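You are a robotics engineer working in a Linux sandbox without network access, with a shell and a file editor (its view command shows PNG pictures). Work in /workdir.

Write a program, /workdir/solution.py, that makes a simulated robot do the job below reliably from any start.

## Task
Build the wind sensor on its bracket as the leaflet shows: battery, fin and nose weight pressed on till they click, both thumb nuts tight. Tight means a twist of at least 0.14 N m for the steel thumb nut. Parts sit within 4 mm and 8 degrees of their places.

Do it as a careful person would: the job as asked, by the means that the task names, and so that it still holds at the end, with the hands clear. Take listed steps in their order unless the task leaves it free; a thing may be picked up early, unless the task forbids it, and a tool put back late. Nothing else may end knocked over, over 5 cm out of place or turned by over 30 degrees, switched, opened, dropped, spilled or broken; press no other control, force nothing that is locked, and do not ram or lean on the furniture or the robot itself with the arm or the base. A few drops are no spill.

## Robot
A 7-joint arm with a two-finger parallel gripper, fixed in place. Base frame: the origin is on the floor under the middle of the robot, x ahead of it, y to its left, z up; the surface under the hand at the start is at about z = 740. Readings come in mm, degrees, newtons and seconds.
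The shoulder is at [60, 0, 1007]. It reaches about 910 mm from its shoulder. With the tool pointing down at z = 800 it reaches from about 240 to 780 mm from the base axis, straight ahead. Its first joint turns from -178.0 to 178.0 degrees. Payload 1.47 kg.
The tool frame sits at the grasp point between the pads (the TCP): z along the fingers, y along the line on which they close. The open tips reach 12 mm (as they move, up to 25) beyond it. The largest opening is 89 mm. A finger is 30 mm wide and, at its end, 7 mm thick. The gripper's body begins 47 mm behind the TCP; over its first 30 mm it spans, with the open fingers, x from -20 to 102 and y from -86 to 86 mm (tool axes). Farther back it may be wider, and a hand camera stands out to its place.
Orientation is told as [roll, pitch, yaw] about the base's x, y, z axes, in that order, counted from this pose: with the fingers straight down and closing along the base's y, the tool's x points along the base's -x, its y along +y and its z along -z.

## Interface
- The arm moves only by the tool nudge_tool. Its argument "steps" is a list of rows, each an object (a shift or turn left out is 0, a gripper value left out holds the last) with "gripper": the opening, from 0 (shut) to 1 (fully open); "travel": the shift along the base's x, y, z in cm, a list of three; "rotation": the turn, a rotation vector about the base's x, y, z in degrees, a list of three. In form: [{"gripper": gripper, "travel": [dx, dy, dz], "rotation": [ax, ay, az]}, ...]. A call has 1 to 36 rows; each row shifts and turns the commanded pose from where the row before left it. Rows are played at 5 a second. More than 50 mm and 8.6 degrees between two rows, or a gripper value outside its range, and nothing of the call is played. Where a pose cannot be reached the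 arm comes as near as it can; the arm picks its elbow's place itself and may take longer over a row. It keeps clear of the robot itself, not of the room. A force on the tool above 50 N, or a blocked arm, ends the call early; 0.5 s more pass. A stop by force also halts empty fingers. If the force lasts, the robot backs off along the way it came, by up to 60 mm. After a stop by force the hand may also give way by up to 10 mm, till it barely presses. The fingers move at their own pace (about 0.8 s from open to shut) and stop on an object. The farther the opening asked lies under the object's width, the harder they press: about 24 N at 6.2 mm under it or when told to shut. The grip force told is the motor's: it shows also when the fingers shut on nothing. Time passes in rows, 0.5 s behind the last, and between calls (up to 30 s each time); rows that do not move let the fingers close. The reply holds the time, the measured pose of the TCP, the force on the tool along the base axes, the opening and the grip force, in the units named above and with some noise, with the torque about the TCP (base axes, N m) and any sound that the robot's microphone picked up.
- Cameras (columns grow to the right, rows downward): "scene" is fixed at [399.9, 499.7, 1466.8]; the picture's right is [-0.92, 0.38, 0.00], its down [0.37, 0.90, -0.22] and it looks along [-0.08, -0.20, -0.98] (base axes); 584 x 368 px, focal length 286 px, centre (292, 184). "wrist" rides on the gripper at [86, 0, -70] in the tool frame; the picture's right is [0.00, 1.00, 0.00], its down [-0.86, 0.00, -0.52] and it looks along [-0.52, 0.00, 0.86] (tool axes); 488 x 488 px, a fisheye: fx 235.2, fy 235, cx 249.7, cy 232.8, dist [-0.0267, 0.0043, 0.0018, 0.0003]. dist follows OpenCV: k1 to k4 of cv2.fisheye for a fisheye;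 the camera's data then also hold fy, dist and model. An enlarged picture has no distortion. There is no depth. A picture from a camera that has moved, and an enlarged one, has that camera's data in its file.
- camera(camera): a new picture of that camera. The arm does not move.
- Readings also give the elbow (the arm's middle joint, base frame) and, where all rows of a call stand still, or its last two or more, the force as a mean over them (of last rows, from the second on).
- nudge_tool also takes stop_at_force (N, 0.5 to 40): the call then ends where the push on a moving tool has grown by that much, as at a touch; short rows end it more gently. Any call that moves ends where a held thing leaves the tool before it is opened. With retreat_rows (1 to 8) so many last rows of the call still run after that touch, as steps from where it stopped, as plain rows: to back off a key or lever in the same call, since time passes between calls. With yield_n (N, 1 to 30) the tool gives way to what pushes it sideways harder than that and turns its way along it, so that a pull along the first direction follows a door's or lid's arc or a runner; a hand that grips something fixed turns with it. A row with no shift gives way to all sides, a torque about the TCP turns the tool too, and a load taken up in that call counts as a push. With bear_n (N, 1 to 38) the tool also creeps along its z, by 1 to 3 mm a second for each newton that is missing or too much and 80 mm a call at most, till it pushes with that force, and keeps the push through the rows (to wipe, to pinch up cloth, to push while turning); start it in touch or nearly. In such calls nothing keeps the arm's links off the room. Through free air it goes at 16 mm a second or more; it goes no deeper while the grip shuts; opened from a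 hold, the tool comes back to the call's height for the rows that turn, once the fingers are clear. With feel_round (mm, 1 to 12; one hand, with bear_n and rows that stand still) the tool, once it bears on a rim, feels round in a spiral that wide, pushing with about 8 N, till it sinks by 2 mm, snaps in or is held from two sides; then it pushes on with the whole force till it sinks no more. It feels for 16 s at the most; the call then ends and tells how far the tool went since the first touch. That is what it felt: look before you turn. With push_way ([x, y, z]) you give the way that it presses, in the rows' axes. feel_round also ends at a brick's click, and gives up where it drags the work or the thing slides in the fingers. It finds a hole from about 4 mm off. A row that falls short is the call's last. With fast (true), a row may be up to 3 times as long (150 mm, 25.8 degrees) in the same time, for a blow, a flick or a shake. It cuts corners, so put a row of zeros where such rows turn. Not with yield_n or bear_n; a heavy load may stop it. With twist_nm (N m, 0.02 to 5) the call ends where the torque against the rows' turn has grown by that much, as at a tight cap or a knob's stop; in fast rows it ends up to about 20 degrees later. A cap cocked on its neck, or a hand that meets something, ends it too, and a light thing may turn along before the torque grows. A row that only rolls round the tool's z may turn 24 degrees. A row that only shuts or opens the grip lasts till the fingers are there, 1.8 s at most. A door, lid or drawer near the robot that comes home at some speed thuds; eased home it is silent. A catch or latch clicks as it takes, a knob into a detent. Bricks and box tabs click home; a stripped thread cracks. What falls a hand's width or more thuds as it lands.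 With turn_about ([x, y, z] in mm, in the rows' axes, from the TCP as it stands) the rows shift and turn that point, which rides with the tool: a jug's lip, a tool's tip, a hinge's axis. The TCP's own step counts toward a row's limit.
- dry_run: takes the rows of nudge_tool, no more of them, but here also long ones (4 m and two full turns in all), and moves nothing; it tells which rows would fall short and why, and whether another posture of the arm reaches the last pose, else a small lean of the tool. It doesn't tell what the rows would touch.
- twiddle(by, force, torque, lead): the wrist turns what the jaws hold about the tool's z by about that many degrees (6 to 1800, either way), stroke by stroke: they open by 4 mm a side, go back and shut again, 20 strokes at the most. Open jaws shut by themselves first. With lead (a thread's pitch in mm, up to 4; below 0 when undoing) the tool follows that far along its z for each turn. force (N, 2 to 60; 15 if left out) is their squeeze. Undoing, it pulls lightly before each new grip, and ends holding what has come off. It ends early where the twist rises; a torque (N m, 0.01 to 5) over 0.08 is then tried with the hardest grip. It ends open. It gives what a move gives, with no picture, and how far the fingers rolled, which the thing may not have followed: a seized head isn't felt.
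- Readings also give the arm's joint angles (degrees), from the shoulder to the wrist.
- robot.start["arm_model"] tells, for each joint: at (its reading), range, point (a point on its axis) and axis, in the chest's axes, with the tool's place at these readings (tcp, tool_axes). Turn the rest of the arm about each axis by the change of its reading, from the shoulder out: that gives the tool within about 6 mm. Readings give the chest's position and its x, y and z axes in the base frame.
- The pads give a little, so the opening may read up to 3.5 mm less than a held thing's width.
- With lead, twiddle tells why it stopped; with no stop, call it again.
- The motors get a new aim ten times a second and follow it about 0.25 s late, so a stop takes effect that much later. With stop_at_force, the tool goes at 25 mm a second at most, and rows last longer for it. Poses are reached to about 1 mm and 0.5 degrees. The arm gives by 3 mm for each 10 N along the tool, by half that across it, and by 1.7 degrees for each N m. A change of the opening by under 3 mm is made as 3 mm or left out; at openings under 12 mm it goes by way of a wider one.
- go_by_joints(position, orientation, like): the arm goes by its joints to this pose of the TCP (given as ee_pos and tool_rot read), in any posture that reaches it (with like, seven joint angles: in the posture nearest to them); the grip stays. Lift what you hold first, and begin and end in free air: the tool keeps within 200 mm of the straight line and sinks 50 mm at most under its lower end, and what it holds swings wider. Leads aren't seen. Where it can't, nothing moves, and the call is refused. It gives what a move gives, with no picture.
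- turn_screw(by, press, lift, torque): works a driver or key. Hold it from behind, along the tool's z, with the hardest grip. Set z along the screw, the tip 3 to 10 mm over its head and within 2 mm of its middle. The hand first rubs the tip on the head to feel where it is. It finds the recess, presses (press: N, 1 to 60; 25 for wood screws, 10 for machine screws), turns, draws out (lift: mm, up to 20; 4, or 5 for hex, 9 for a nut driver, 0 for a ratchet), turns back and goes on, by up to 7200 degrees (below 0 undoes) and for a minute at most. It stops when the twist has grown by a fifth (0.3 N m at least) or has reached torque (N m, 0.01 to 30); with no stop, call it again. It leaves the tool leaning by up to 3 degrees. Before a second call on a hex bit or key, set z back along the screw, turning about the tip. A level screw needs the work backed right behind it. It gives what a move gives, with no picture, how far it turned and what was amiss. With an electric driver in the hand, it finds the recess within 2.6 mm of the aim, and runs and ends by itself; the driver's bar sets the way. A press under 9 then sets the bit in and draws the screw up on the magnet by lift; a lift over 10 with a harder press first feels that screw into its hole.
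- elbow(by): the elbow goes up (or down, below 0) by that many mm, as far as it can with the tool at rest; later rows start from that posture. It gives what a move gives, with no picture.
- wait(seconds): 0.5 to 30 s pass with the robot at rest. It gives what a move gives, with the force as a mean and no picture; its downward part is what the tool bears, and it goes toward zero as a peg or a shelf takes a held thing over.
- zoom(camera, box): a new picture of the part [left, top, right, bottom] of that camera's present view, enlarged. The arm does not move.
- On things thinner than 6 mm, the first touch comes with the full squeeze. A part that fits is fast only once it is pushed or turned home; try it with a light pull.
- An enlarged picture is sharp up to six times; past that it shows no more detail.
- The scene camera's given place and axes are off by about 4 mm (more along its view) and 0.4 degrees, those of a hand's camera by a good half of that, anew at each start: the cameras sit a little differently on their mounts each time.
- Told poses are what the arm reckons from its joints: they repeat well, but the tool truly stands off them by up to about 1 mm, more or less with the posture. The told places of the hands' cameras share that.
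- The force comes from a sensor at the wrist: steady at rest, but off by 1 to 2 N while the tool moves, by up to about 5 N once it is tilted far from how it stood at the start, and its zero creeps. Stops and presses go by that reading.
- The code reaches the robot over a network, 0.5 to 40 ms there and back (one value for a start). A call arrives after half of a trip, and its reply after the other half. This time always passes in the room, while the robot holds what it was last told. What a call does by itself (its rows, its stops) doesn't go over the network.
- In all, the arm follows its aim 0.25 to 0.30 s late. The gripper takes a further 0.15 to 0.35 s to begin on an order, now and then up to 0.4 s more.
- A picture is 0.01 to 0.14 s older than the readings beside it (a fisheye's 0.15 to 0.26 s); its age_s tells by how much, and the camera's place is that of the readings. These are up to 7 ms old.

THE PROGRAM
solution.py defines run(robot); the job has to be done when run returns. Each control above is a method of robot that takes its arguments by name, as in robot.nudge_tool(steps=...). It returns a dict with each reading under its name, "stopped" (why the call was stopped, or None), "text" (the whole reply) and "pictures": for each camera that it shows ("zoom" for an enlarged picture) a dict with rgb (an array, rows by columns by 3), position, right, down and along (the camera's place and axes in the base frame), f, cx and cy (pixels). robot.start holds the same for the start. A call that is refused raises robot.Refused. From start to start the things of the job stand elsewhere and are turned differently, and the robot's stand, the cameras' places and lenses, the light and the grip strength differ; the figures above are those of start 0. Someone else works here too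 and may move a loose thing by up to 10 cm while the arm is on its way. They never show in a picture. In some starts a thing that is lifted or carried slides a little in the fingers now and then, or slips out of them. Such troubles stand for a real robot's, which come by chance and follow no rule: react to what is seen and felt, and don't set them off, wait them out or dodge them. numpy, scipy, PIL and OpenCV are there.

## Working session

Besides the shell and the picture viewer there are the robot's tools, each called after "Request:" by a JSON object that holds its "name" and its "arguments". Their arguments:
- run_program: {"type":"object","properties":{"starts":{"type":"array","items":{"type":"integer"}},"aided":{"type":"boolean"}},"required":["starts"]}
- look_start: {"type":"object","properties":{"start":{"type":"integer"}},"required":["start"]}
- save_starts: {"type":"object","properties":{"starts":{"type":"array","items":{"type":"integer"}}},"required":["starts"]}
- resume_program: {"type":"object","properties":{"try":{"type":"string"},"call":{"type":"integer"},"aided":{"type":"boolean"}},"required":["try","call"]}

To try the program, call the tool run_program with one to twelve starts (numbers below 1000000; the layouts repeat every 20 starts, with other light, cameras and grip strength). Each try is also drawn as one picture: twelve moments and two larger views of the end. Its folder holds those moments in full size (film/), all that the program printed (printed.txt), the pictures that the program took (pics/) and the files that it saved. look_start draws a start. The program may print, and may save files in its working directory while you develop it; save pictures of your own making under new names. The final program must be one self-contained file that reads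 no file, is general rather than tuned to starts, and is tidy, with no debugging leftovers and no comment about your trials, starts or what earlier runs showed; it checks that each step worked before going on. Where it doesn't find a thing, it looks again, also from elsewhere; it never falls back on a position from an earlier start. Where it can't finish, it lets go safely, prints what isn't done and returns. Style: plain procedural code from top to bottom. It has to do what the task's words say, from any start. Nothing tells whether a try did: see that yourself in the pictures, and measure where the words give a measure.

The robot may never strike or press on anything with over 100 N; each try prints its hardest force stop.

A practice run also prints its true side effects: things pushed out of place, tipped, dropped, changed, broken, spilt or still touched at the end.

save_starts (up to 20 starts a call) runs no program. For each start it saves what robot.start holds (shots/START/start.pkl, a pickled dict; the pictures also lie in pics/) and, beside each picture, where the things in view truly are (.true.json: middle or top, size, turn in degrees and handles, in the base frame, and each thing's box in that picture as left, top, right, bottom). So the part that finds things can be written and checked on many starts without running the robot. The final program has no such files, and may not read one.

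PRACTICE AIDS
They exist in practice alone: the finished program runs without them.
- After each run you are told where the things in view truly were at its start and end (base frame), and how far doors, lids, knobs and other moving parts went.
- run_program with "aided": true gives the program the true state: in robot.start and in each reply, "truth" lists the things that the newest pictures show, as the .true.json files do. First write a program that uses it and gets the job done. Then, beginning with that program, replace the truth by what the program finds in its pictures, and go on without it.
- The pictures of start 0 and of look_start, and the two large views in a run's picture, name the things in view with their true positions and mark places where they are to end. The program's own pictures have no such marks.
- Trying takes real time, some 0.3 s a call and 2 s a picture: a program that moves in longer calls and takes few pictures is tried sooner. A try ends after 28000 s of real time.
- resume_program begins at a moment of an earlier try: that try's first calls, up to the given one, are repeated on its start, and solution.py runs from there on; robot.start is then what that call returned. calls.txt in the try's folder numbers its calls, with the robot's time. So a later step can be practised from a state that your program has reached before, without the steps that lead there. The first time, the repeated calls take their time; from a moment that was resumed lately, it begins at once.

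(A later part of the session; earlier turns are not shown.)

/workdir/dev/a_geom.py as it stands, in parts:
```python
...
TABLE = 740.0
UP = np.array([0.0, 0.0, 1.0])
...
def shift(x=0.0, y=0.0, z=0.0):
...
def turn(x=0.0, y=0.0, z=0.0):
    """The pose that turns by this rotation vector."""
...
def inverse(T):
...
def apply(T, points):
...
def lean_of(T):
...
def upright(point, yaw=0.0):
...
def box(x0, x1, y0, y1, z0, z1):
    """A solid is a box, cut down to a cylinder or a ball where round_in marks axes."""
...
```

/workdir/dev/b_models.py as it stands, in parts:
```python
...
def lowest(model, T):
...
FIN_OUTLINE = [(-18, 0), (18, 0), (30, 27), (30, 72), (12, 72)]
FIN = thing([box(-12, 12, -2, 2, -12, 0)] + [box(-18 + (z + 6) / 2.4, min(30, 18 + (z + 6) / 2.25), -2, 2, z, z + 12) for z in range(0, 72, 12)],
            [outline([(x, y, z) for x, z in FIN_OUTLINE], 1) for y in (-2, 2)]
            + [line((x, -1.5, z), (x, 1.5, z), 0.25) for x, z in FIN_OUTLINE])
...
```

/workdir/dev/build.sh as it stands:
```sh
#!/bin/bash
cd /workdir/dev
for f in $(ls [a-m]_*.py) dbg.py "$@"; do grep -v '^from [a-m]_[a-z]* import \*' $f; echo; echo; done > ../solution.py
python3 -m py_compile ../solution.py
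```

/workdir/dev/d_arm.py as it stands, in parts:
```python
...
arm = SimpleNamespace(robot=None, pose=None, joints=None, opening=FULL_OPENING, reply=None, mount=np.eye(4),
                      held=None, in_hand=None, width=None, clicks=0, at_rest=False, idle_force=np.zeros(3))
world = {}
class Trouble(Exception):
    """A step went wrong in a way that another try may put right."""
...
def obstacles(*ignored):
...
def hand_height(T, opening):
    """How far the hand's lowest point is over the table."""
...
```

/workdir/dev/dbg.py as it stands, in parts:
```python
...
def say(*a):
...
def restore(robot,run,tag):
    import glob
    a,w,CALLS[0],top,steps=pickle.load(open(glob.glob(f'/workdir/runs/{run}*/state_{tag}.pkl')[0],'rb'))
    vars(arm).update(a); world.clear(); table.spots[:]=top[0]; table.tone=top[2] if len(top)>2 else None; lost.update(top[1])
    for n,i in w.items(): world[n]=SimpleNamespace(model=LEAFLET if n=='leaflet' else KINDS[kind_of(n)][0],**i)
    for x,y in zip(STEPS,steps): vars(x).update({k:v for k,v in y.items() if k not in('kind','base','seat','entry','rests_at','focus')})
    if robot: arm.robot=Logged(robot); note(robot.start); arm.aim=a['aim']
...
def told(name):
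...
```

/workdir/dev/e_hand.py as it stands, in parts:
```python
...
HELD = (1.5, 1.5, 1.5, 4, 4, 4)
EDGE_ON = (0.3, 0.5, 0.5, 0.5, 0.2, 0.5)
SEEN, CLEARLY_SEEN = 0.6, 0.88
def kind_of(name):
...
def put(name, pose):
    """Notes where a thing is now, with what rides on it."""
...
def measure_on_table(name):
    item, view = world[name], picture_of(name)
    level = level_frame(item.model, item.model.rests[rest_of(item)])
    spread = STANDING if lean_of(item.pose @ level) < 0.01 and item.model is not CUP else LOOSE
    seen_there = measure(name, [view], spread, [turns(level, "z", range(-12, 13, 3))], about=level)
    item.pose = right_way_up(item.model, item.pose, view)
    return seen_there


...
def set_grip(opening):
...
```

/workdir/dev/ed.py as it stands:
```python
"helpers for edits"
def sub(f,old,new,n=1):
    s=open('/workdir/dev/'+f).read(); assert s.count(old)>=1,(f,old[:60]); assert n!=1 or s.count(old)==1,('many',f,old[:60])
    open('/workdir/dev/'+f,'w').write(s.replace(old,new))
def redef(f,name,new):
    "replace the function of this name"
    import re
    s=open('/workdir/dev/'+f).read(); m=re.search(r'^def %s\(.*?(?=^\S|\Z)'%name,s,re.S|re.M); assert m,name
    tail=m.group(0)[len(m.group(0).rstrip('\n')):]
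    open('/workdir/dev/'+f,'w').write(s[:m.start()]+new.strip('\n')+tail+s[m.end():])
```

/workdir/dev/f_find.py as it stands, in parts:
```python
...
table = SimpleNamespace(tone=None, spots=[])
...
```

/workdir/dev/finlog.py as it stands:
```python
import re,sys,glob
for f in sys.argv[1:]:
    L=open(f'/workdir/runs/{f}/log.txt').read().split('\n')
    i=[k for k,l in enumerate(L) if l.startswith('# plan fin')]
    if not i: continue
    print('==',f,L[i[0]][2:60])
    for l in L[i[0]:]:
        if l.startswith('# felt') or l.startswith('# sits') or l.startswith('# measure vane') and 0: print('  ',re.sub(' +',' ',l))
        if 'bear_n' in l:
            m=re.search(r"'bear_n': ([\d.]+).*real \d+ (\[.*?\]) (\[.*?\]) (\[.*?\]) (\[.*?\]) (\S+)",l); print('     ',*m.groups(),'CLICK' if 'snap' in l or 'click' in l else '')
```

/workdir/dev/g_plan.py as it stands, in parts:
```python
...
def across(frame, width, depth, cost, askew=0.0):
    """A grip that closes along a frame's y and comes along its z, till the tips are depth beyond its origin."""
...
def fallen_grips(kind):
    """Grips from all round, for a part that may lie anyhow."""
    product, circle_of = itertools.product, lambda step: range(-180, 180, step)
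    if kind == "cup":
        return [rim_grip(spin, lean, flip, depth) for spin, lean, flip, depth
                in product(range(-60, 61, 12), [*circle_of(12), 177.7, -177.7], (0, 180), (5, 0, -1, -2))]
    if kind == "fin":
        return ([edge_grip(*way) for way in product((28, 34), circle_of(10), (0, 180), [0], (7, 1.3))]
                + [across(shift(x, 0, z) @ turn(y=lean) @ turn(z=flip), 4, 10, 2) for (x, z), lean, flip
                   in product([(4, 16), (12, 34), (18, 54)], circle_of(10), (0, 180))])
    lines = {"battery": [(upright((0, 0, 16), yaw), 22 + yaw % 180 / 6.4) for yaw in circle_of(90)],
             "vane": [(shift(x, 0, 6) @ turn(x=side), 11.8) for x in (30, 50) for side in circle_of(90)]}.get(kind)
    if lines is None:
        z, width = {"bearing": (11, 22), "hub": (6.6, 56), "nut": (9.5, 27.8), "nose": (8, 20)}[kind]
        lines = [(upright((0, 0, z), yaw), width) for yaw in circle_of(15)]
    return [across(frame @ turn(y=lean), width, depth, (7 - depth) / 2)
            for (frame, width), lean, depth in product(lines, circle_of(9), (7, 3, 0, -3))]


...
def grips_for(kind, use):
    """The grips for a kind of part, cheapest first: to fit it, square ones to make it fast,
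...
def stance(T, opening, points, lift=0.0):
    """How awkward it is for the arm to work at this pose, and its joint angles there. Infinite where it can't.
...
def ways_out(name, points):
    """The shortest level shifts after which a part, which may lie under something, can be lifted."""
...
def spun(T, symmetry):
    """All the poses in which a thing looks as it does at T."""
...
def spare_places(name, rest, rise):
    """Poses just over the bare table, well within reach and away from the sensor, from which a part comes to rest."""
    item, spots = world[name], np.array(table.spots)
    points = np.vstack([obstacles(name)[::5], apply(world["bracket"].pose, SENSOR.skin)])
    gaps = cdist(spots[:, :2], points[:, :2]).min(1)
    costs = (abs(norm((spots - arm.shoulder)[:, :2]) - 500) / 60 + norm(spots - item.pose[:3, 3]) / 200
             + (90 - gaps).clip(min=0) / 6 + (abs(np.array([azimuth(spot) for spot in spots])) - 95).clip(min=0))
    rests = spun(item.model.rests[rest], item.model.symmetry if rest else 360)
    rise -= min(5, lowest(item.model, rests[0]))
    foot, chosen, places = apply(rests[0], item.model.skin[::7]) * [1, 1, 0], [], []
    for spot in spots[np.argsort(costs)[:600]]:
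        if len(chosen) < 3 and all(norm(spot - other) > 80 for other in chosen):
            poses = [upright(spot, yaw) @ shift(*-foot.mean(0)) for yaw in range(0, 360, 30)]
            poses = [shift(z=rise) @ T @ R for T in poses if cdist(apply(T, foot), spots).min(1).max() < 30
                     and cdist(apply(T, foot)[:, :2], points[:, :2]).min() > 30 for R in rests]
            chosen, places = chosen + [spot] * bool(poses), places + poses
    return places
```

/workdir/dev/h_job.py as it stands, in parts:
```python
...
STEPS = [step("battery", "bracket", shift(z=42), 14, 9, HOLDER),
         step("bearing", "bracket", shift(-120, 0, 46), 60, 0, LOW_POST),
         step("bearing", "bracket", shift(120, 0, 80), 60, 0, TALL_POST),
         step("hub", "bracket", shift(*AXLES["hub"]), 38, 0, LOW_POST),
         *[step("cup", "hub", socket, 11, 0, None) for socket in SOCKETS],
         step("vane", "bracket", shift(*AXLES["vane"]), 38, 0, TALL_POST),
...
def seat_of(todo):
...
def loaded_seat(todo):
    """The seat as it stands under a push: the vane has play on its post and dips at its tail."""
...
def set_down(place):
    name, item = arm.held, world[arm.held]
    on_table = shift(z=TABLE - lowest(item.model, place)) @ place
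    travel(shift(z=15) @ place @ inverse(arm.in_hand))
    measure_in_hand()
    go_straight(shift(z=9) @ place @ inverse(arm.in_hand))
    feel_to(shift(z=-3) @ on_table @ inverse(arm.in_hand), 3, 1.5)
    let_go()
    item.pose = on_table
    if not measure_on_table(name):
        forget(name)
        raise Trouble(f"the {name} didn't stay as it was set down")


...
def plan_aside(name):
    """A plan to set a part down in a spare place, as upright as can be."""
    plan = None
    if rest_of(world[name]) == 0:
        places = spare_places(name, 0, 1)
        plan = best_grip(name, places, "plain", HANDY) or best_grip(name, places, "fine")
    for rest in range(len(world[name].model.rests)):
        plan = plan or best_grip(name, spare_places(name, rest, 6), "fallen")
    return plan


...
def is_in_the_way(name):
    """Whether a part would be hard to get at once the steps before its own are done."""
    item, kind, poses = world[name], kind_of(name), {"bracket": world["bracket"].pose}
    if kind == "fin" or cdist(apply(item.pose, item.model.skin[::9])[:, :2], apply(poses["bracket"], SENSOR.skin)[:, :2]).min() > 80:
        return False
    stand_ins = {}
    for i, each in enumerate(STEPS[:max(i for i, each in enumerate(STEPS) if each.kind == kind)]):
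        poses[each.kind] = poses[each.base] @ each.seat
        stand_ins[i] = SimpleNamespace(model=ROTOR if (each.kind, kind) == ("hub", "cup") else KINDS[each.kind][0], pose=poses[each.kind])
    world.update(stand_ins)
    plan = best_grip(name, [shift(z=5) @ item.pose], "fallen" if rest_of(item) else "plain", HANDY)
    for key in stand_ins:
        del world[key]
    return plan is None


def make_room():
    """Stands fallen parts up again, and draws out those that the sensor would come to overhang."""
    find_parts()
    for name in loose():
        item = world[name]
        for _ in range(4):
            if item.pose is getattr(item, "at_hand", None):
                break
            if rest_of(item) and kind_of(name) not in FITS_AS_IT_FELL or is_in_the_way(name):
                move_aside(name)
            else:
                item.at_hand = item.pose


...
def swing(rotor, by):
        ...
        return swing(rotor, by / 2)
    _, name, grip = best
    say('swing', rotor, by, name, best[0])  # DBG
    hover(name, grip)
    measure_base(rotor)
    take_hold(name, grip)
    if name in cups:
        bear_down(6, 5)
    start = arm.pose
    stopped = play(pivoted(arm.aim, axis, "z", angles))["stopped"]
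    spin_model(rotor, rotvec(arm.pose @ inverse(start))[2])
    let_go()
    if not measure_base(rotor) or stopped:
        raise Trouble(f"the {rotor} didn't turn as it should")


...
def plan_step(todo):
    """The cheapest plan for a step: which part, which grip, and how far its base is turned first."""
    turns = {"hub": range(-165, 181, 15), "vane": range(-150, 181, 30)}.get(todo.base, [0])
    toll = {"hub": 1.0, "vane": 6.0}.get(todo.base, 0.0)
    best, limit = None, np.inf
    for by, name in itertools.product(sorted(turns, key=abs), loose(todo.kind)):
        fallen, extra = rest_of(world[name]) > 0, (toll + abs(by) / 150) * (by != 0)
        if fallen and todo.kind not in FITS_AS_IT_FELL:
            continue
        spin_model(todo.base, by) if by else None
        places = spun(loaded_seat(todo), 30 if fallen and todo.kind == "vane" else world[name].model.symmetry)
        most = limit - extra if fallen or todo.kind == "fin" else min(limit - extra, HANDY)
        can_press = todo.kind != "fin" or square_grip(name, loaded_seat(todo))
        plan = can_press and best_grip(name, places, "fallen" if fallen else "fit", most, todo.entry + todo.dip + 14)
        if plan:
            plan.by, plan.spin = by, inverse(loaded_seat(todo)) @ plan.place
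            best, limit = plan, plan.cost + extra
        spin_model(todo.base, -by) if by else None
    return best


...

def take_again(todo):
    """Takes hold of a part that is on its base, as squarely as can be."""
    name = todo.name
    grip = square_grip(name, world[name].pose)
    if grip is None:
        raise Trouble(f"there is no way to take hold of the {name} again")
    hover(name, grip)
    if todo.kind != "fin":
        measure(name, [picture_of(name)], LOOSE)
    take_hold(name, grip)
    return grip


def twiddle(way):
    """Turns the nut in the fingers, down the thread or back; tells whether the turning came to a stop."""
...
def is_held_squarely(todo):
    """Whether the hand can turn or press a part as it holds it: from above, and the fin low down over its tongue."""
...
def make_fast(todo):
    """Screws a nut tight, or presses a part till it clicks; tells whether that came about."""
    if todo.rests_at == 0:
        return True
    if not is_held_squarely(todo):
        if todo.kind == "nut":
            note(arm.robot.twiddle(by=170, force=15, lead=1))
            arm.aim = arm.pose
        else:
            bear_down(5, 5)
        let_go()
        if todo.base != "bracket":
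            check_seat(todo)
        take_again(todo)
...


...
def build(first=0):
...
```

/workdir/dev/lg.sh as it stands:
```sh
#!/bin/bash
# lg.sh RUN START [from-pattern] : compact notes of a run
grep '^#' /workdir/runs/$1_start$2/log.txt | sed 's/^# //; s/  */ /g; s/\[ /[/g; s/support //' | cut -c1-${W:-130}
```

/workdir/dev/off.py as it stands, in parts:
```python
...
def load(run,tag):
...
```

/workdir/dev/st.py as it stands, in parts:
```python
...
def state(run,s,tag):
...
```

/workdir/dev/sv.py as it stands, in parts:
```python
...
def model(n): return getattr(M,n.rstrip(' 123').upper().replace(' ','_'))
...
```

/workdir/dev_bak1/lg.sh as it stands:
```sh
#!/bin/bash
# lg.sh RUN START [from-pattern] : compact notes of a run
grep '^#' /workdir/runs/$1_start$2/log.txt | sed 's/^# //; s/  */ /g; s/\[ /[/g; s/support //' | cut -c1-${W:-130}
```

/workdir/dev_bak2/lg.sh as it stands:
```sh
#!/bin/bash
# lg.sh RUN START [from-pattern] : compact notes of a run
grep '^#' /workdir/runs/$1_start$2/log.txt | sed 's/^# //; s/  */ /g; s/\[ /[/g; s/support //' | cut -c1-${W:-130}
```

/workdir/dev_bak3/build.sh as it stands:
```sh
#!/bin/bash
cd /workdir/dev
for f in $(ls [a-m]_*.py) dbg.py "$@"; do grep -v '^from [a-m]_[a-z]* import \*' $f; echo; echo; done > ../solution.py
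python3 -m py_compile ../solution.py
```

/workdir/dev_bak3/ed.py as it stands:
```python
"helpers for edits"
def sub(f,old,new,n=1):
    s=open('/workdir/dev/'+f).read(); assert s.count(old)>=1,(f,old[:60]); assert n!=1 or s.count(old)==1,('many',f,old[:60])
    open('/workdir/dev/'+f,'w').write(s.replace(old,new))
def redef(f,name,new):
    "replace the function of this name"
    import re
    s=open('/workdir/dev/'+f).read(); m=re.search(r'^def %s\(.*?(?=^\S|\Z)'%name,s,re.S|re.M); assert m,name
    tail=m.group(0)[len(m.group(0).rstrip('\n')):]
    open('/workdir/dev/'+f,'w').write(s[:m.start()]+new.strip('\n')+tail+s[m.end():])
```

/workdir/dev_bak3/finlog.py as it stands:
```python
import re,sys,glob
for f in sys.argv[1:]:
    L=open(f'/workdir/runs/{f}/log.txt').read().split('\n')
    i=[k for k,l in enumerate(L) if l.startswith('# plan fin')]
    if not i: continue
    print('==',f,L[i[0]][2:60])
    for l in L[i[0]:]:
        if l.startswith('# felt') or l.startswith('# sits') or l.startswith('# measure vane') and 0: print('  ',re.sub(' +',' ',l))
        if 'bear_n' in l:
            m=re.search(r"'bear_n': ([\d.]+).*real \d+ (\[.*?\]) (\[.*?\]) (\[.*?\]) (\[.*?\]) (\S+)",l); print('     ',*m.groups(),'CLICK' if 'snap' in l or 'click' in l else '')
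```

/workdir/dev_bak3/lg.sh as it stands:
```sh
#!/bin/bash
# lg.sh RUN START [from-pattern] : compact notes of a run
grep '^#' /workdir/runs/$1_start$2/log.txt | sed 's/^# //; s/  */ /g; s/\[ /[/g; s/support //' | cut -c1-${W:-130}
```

```bash
cd /workdir/dev; cat > p1.py <<'E'
from ed import *
sub('b_models.py','[box(-18 + (z + 6) / 2.4, min(30, 18 + (z + 6) / 2.25), -2, 2, z, z + 12) for z in range(0, 72, 12)]','[box(-18 + (z + 8) / 2.4, min(30, 18 + z / 2.25), -2, 2, z, z + 8) for z in range(0, 72, 8)]')
sub('e_hand.py','EDGE_ON = (0.3, 0.5, 0.5, 0.5, 0.2, 0.5)','EDGE_ON = (0.3, 0.5, 0.5, 0.5, 0.5, 0.5)')
E
python3 p1.py; cat > x2.py <<'E'
def run(robot):
    restore(robot,RUN,TAG)
    try: build(int(TAG))
    except Trouble as e: print('Not finished',e)
E
cat > res.sh <<'E'
#!/bin/bash
# res.sh RUN START TAG [extra.py] : builds a solution that goes on from a checkpoint, and tells the call number
cd /workdir/dev; echo "RUN,TAG='$1_start$2/','$3'" > /tmp/which.py; ./build.sh /tmp/which.py x2.py $4; grep "^# checkpoint $3 " ../runs/$1_start$2/log.txt
E
chmod +x res.sh; sed -i "s#runs/{run}\*/state#runs/{run.rstrip(\"/\")}{\"\" if run[-1]==\"/\" else \"*\"}/state#" dbg.py; grep -n "state_" dbg.py | cut -c1-200; ./res.sh 038 19 11
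```

```text
25:    pickle.dump((a,w,CALLS[0],(table.spots,lost,table.tone),[{k:v for k,v in vars(x).items()} for x in STEPS]),open(f'state_{tag}.pkl','wb')); say('checkpoint',tag,CALLS[0])
28:    a,w,CALLS[0],top,steps=pickle.load(open(glob.glob(f'/workdir/runs/{run.rstrip("/")}{"" if run[-1]=="/" else "*"}/state_{tag}.pkl')[0],'rb'))
# checkpoint 11 563
```

Request:
{"name": "resume_program", "arguments": {"try": "038_start19", "call": 563, "aided": true}}

```text
start 19: the program ran to its end; ended at 1235 s after 80 calls; force stops 0; side effects: none; picture: runs/039_start19/film.png
truly, at the start (base frame, mm): bearing middle [495.0, -339.0, 751.0], turned 86.0 degrees; bearing middle [350.0, -371.0, 751.0], turned -48.0 degrees; rotor hub middle [411.0, -56.0, 754.0], turned -108.0 degrees; wind cup middle [543.0, -92.0, 748.0], turned -53.0 degrees; wind cup middle [664.0, -254.0, 748.0], turned -109.0 degrees; wind cup middle [375.0, 29.0, 748.0], turned 103.0 degrees; vane arm middle [361.0, -612.0, 754.0], turned 90.0 degrees; tail fin middle [475.0, -544.0, 787.0], turned -121.0 degrees; nose weight middle [563.0, -407.0, 751.0], turned -23.0 degrees; sensor battery middle [323.0, -478.0, 756.0], turned -88.0 degrees; steel thumb nut middle [328.0, 75.0, 748.0], turned -133.0 degrees; steel thumb nut middle [393.0, -287.0, 748.0], turned -5.0 degrees; cup stand middle [508.0, 50.0, 752.0], turned -90.0 degrees
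truly, at the end (base frame, mm): bearing middle [521.0, -400.0, 831.0], turned -165.0 degrees; rotor hub middle [521.0, -160.0, 822.0], turned 28.0 degrees; wind cup middle [544.0, -113.0, 826.0], turned 58.0 degrees; wind cup middle [469.0, -163.0, 827.0], turned 178.0 degrees; wind cup middle [549.0, -203.0, 826.0], turned -62.0 degrees; vane arm middle [520.0, -432.0, 856.0], turned -90.0 degrees; tail fin middle [520.0, -515.0, 888.0], turned -91.0 degrees; nose weight middle [520.0, -347.0, 865.0], turned -78.0 degrees; sensor battery middle [520.0, -280.0, 798.0], turned -90.0 degrees; steel thumb nut middle [520.0, -400.0, 879.0], turned -164.0 degrees; steel thumb nut middle [520.0, -160.0, 845.0], turned 54.0 degrees; leaflet middle [809.0, -209.0, 873.0], turned -94.0 degrees; fin stand middle [479.0, -539.0, 748.0], turned -121.0 degrees
```

```bash
cd /workdir/dev; ls -d ../runs/039*; ./lg.sh 039 19 | head -40; python3 finlog.py 039_start19
```

```text
../runs/039_start19
checkpoint 11 563
plan fin 4.408181951950852 3.2 0 [0. 0. 0.]
measure fin 0 [-0.17 2.05 -0.12 0. 0. -1.23] 0.98 144
measure fin 1 [0.1 0.2 -0.29 -0.18 0.08 0.01] 0.99 133
measure fin 2 [-0.02 0.07 -0.03 0.02 0.04 -0.01] 1.00 133
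measure vane 4 [0.03 0.48 -0.06 1.84 0.41 0.28] 0.88 179
measure fin 5 [0.01 0.05 -0.01 0.05 -0.02 -0.05] 0.99 133
felt [-0.83 0.3 0.85 0.06 -0.1 0.15] [0.1 0.1 0.8]
measure vane 7 [-0.71 -0.07 0.03 -0.81 1.88 -0.39] 0.81 356
measure fin 8 [-1.41 0.7 1.44 -1.56 0.06 0.05] 0.89 274
measure vane 10 [0. 0. -0.22 -1.27 -0.13 0.97] 0.83 406
measure fin 11 [-1.27 -0.1 -0.13 -0.64 0.26 -2.88] 0.95 274
sits fin [-1.27 -0.1 -0.13] 0.6917399052681638
checkpoint e 612
measure hub 12 [-0.39 0.69 -0.41 -0.51 0.67 0.16] 0.83 356
measure hub 14 [0.17 -0.2 0.09 0.35 -0.36 -0.55] 0.88 366
review cup 3 13 [0.22 0.07 -0.68 0.02 4.42 -0.24] 0.93860584
sits cup 3 [0.22 0.07 -0.68] 4.422914569536674
measure hub 16 [0.17 -0.1 0.37 0.18 -0.66 0.53] 0.92 346
measure hub 18 [0.13 -0.13 -0.35 0.31 1.38 -0.23] 0.97 381
review cup 1 17 [0.82 0.03 -0.55 -0.7 5.64 -0.37] 0.9135135
sits cup 1 [0.82 0.03 -0.55] 5.681385369814692
measure hub 20 [-0.27 0.14 0.14 -0.45 0.25 -0.18] 0.91 372
measure hub 22 [0.45 -0.21 0.07 -0.17 -1.31 -0.06] 0.91 373
review cup 2 21 [0.07 -0.48 -0.56 -1.8 3.07 -0.17] 0.92636997
sits cup 2 [0.07 -0.48 -0.56] 3.5619352791287793
measure hub 24 [-0.27 0.72 -0.13 0.41 0.23 0.31] 0.91 476
measure vane 25 [-0.38 -0.76 0.15 -0.5 0.51 0.01] 0.80 284
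== 039_start19 plan fin 4.408181951950852 3.2 0 [0. 0. 0.]
   # felt [-0.83 0.3 0.85 0.06 -0.1 0.15] [0.1 0.1 0.8]
      5.8 [518.1, -520.6, 906.0] [-0.1, 3.2, 89.3] [0.6, 0.0, 5.0] [0.1, 0.14, 0.0] 3.9 
      7.1 [519.5, -511.5, 892.2] [0.5, -0.3, 88.7] [-0.3, 0.0, 6.3] [0.15, 0.02, 0.01] 3.9 
      14.1 [519.6, -511.2, 890.7] [0.1, -0.1, 88.8] [0.1, 1.3, 14.1] [0.27, 0.06, 0.01] 3.9 
      21.1 [519.9, -512.1, 888.2] [0.3, 0.1, 88.9] [0.3, 1.7, 19.9] [0.28, 0.06, 0.0] 3.9 CLICK
   # sits fin [-1.27 -0.1 -0.13] 0.6917399052681638
   # sits cup 3 [ 0.22 0.07 -0.68] 4.422914569536674
   # sits cup 1 [ 0.82 0.03 -0.55] 5.681385369814692
   # sits cup 2 [ 0.07 -0.48 -0.56] 3.5619352791287793
```

```bash
cd /workdir/dev; cat > p1.py <<'E'
from ed import *
sub('h_job.py','''    if not is_held_squarely(todo):
        if todo.kind == "nut":''','''    start = arm.pose
    if not is_held_squarely(todo):
        if todo.kind == "nut":''')
sub('h_job.py','''        take_again(todo)
    if todo.kind == "nut":
        return twiddle(1)
    start = arm.pose
''','''        take_again(todo)
        start = loaded_seat(todo) @ inverse(seat_of(todo)) @ arm.pose
    if todo.kind == "nut":
        return twiddle(1)
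''')
E
python3 p1.py; cat > t13.py <<'E'
from st import *
for s in eval(sys.argv[1]):
    state('038',s,'11'); f=sorted(glob.glob(f'/workdir/runs/038_start{s}/view*.pkl'))[-1]; r=pickle.load(open(f,'rb'))
    L=[l for l in open(f'/workdir/runs/038_start{s}/log.txt') if l.startswith('# examine fin')][-1]; print(s,L.strip())
    t=[t for t in r['truth'] if t['name']=='tail fin'][0]; print(t)
    put('vane',r['world']['vane'])
    T=upright((*t['centre'][:2],740),t['yaw']+(180 if t['tilt']>100 else 0)); rest=FIN.rests[1 if t['tilt']>100 else 2]
    world['fin'].pose=T@shift(*-apply(rest,[6,0,30])*[1,1,0])@rest
    t0=time.time(); p=plan_step(STEPS[11]); print(' step',p and (p.cost,p.by,p.grip.width),'%.0fs'%(time.time()-t0)); 
    t0=time.time(); p=plan_aside('fin'); print(' aside',p and (p.cost,p.grip.width,lean_of(p.place)),'%.0fs'%(time.time()-t0), 'outs',ways_out('fin',obstacles('fin','fin stand'))[:2])
    pts=obstacles('fin'); G=grips_for('fin','fallen'); H=[g for g in G if hand_height(world['fin'].pose@g.tool,g.width)>0.4]
    print(' grips',len(G),len(H),sum(stance(world['fin'].pose@g.tool,g.opening,pts)[0]<np.inf for g in H))
E
OMP_NUM_THREADS=1 python3 t13.py '[16,15,17,7,9,19]'
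```

```text
16 # examine fin 154 ['0.23', '0.81', '0.38'] 371 [505.65 164.77 741.47] [0. 1. 0.]
{'name': 'tail fin', 'centre': [519.0, 137.0, 742.0], 'size': [48.0, 4.0, 84.0], 'yaw': 15.0, 'tilt': 90, 'foot_top_z': [740.0, 744.0]}
 step (np.float64(18.030831698856737), -60, 33) 2s
 aside None 1s outs [array([0., 0., 0.])]
 grips 504 4 0
15 # examine fin 167 ['0.23', '0.66', '0.43'] 637 [775.99 101.78 742.35] [-0.08  1.    0.03]
{'name': 'tail fin', 'centre': [779.0, 72.0, 742.0], 'size': [48.0, 4.0, 84.0], 'yaw': -2.0, 'tilt': 90, 'foot_top_z': [740.0, 744.0]}
 step None 1s
 aside None 1s outs [array([0., 0., 0.])]
 grips 504 4 0
17 # examine fin 148 ['0.19', '0.91', '0.55'] 631 [ 823.88 -209.03  741.13] [0. 1. 0.]
{'name': 'tail fin', 'centre': [829.0, -240.0, 742.0], 'size': [48.0, 4.0, 84.0], 'yaw': -3.0, 'tilt': 90, 'foot_top_z': [740.0, 744.0]}
 step None 0s
 aside None 1s outs [array([0., 0., 0.])]
 grips 504 4 0
7 # examine fin 164 ['0.33', '0.34', '0.41'] 631 [ 903.91 -134.01  756.95] [ 0.92  0.   -0.39]
{'name': 'tail fin', 'centre': [882.0, -113.0, 751.0], 'size': [48.0, 4.0, 84.0], 'yaw': 135.0, 'tilt': 113, 'foot_top_z': [712.0, 789.0]}
 step None 0s
 aside None 1s outs [array([0., 0., 0.])]
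 grips 504 18 0
9 # examine fin 158 ['0.32', '0.43', '0.39'] 659 [ 944.44 -178.3   755.44] [ 0.92  0.07 -0.38]
{'name': 'tail fin', 'centre': [925.0, -155.0, 751.0], 'size': [48.0, 4.0, 84.0], 'yaw': 127.0, 'tilt': 113, 'foot_top_z': [712.0, 789.0]}
 step None 0s
 aside None 1s outs [array([0., 0., 0.])]
 grips 504 18 0
19 # examine fin 175 ['0.32', '0.21', '0.19'] 661 [ 516.93 -675.91  754.44] [ 0.93 -0.   -0.37]
{'name': 'tail fin', 'centre': [518.0, -647.0, 751.0], 'size': [48.0, 4.0, 84.0], 'yaw': 89.0, 'tilt': 113, 'foot_top_z': [712.0, 789.0]}
 step None 0s
 aside None 1s outs [array([0., 0., 0.])]
 grips 504 18 0
```

```bash
cd /workdir/dev; cat > p1.py <<'E'
from ed import *
sub('g_plan.py','''                + [across(shift(x, 0, z) @ turn(y=lean) @ turn(z=flip), 4, 10, 2) for (x, z), lean, flip
                   in product([(4, 16), (12, 34), (18, 54)], circle_of(10), (0, 180))])''','''                + [across(shift(x, 0, z) @ turn(y=lean) @ turn(z=flip), 4, depth, 7 - depth / 2) for (x, z), lean, flip, depth
                   in product([(4, 16), (12, 34), (18, 54), (15, 12), (21, 27)], circle_of(8), (0, 180), (10, 4))])''')
E
python3 p1.py; OMP_NUM_THREADS=1 python3 t13.py '[7,9,19]' | grep -v '^{'; cat > chaos.py <<'E'
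_follow,_pick,_probe,_persist,_learn=follow,pick,probe,persist,learn_arm
CH=SimpleNamespace(due=None,count=0,rng=None,P=0.45,MAX=6,kinds=collections.Counter())
def learn_arm(robot):
    _learn(robot); CH.rng=np.random.default_rng(int(abs(robot.start['pictures']['wrist']['rgb'].astype(int).sum()))%100000)
def slip():
    CH.count+=1; CH.kinds[kind_of(arm.held)]+=1; k=kind_of(arm.held); say('CHAOS',arm.held,CH.due,'height %.0f'%(arm.pose[2,3]-TABLE)); CH.due=None
    set_grip(arm.opening+14); set_grip(0)
    raise Trouble('chaos')
def pick(plan):
    _pick(plan); CH.due=None
    if CH.rng.random()<CH.P/(1+2*CH.kinds[kind_of(plan.name)]) and CH.count<CH.MAX: CH.due=CH.rng.choice(['now','way','way','way','over'])
    if CH.due=='now': slip()
def follow(kind,way,halvings=2):
    if arm.held and CH.due=='way' and kind=='joints' and len(way)>6:
        due,CH.due=CH.due,None; _follow(kind,way[:CH.rng.integers(3,len(way))]); CH.due=due; slip()
    _follow(kind,way,halvings)
def probe(todo,over):
    if CH.due: slip()
    return _probe(todo,over)
def persist(action,*a):
    try: return _persist(action,*a)
    except Trouble as e:
        say('GAVE UP',e); told('')
        raise
E
./build.sh chaos.py
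```

```text
7 # examine fin 164 ['0.33', '0.34', '0.41'] 631 [ 903.91 -134.01  756.95] [ 0.92  0.   -0.39]
 step (np.float64(5.200337773307631), -90, 4) 1s
 aside (np.float64(11.099847535733513), 4, np.float64(0.0)) 1s outs [array([0., 0., 0.])]
 grips 1188 211 8
9 # examine fin 158 ['0.32', '0.43', '0.39'] 659 [ 944.44 -178.3   755.44] [ 0.92  0.07 -0.38]
 step None 1s
 aside None 1s outs [array([0., 0., 0.])]
 grips 1188 211 0
19 # examine fin 175 ['0.32', '0.21', '0.19'] 661 [ 516.93 -675.91  754.44] [ 0.93 -0.   -0.37]
 step (np.float64(3.268648119530864), -60, 4) 1s
 aside (np.float64(3.22862341417909), 4, np.float64(112.6)) 2s outs [array([0., 0., 0.])]
 grips 1188 211 9
```

```bash
cd /workdir/dev; cat > p1.py <<'E'
from ed import *
sub('h_job.py','''    on_table = shift(z=TABLE - lowest(item.model, place)) @ place
''','''    on_table = shift(z=TABLE + item.model.rests[rest_of(item.model, place)][2, 3] - place[2, 3]) @ place
''')
redef('e_hand.py','rest_of','''
def rest_of(model, T):
    """Of the ways in which a thing can rest, the number of the one nearest to a pose."""
    return int(np.argmax([rest[2, :3] @ T[2, :3] for rest in model.rests]))


def has_fallen(name):
    return rest_of(world[name].model, world[name].pose) > 0
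''')
sub('e_hand.py','item.model.rests[rest_of(item)]','item.model.rests[rest_of(item.model, item.pose)]')
sub('h_job.py','if rest_of(world[name]) == 0:','if not has_fallen(name):')
sub('h_job.py','"fallen" if rest_of(item) else','"fallen" if has_fallen(name) else')
sub('h_job.py','if rest_of(item) and kind_of','if has_fallen(name) and kind_of')
sub('h_job.py','rest_of(world[name]) > 0,','has_fallen(name),')
sub('g_plan.py','''    item, spots = world[name], np.array(table.spots)
''','''    item, spots = world[name], np.array(table.spots)
    if name == "fin" and rest == 0:
        return [T @ shift(z=12) @ FIN.rests[0] for T in spun(world["fin stand"].pose, 180)] if "fin stand" in world else []
''')
E
python3 p1.py; grep -n "rest_of" *_*.py | cut -c1-140; ./build.sh chaos.py
```

```text
e_hand.py:65:def rest_of(model, T):
e_hand.py:71:    return rest_of(world[name].model, world[name].pose) > 0
e_hand.py:117:    level = level_frame(item.model, item.model.rests[rest_of(item.model, item.pose)])
h_job.py:187:    on_table = shift(z=TABLE + item.model.rests[rest_of(item.model, place)][2, 3] - place[2, 3]) @ place
```

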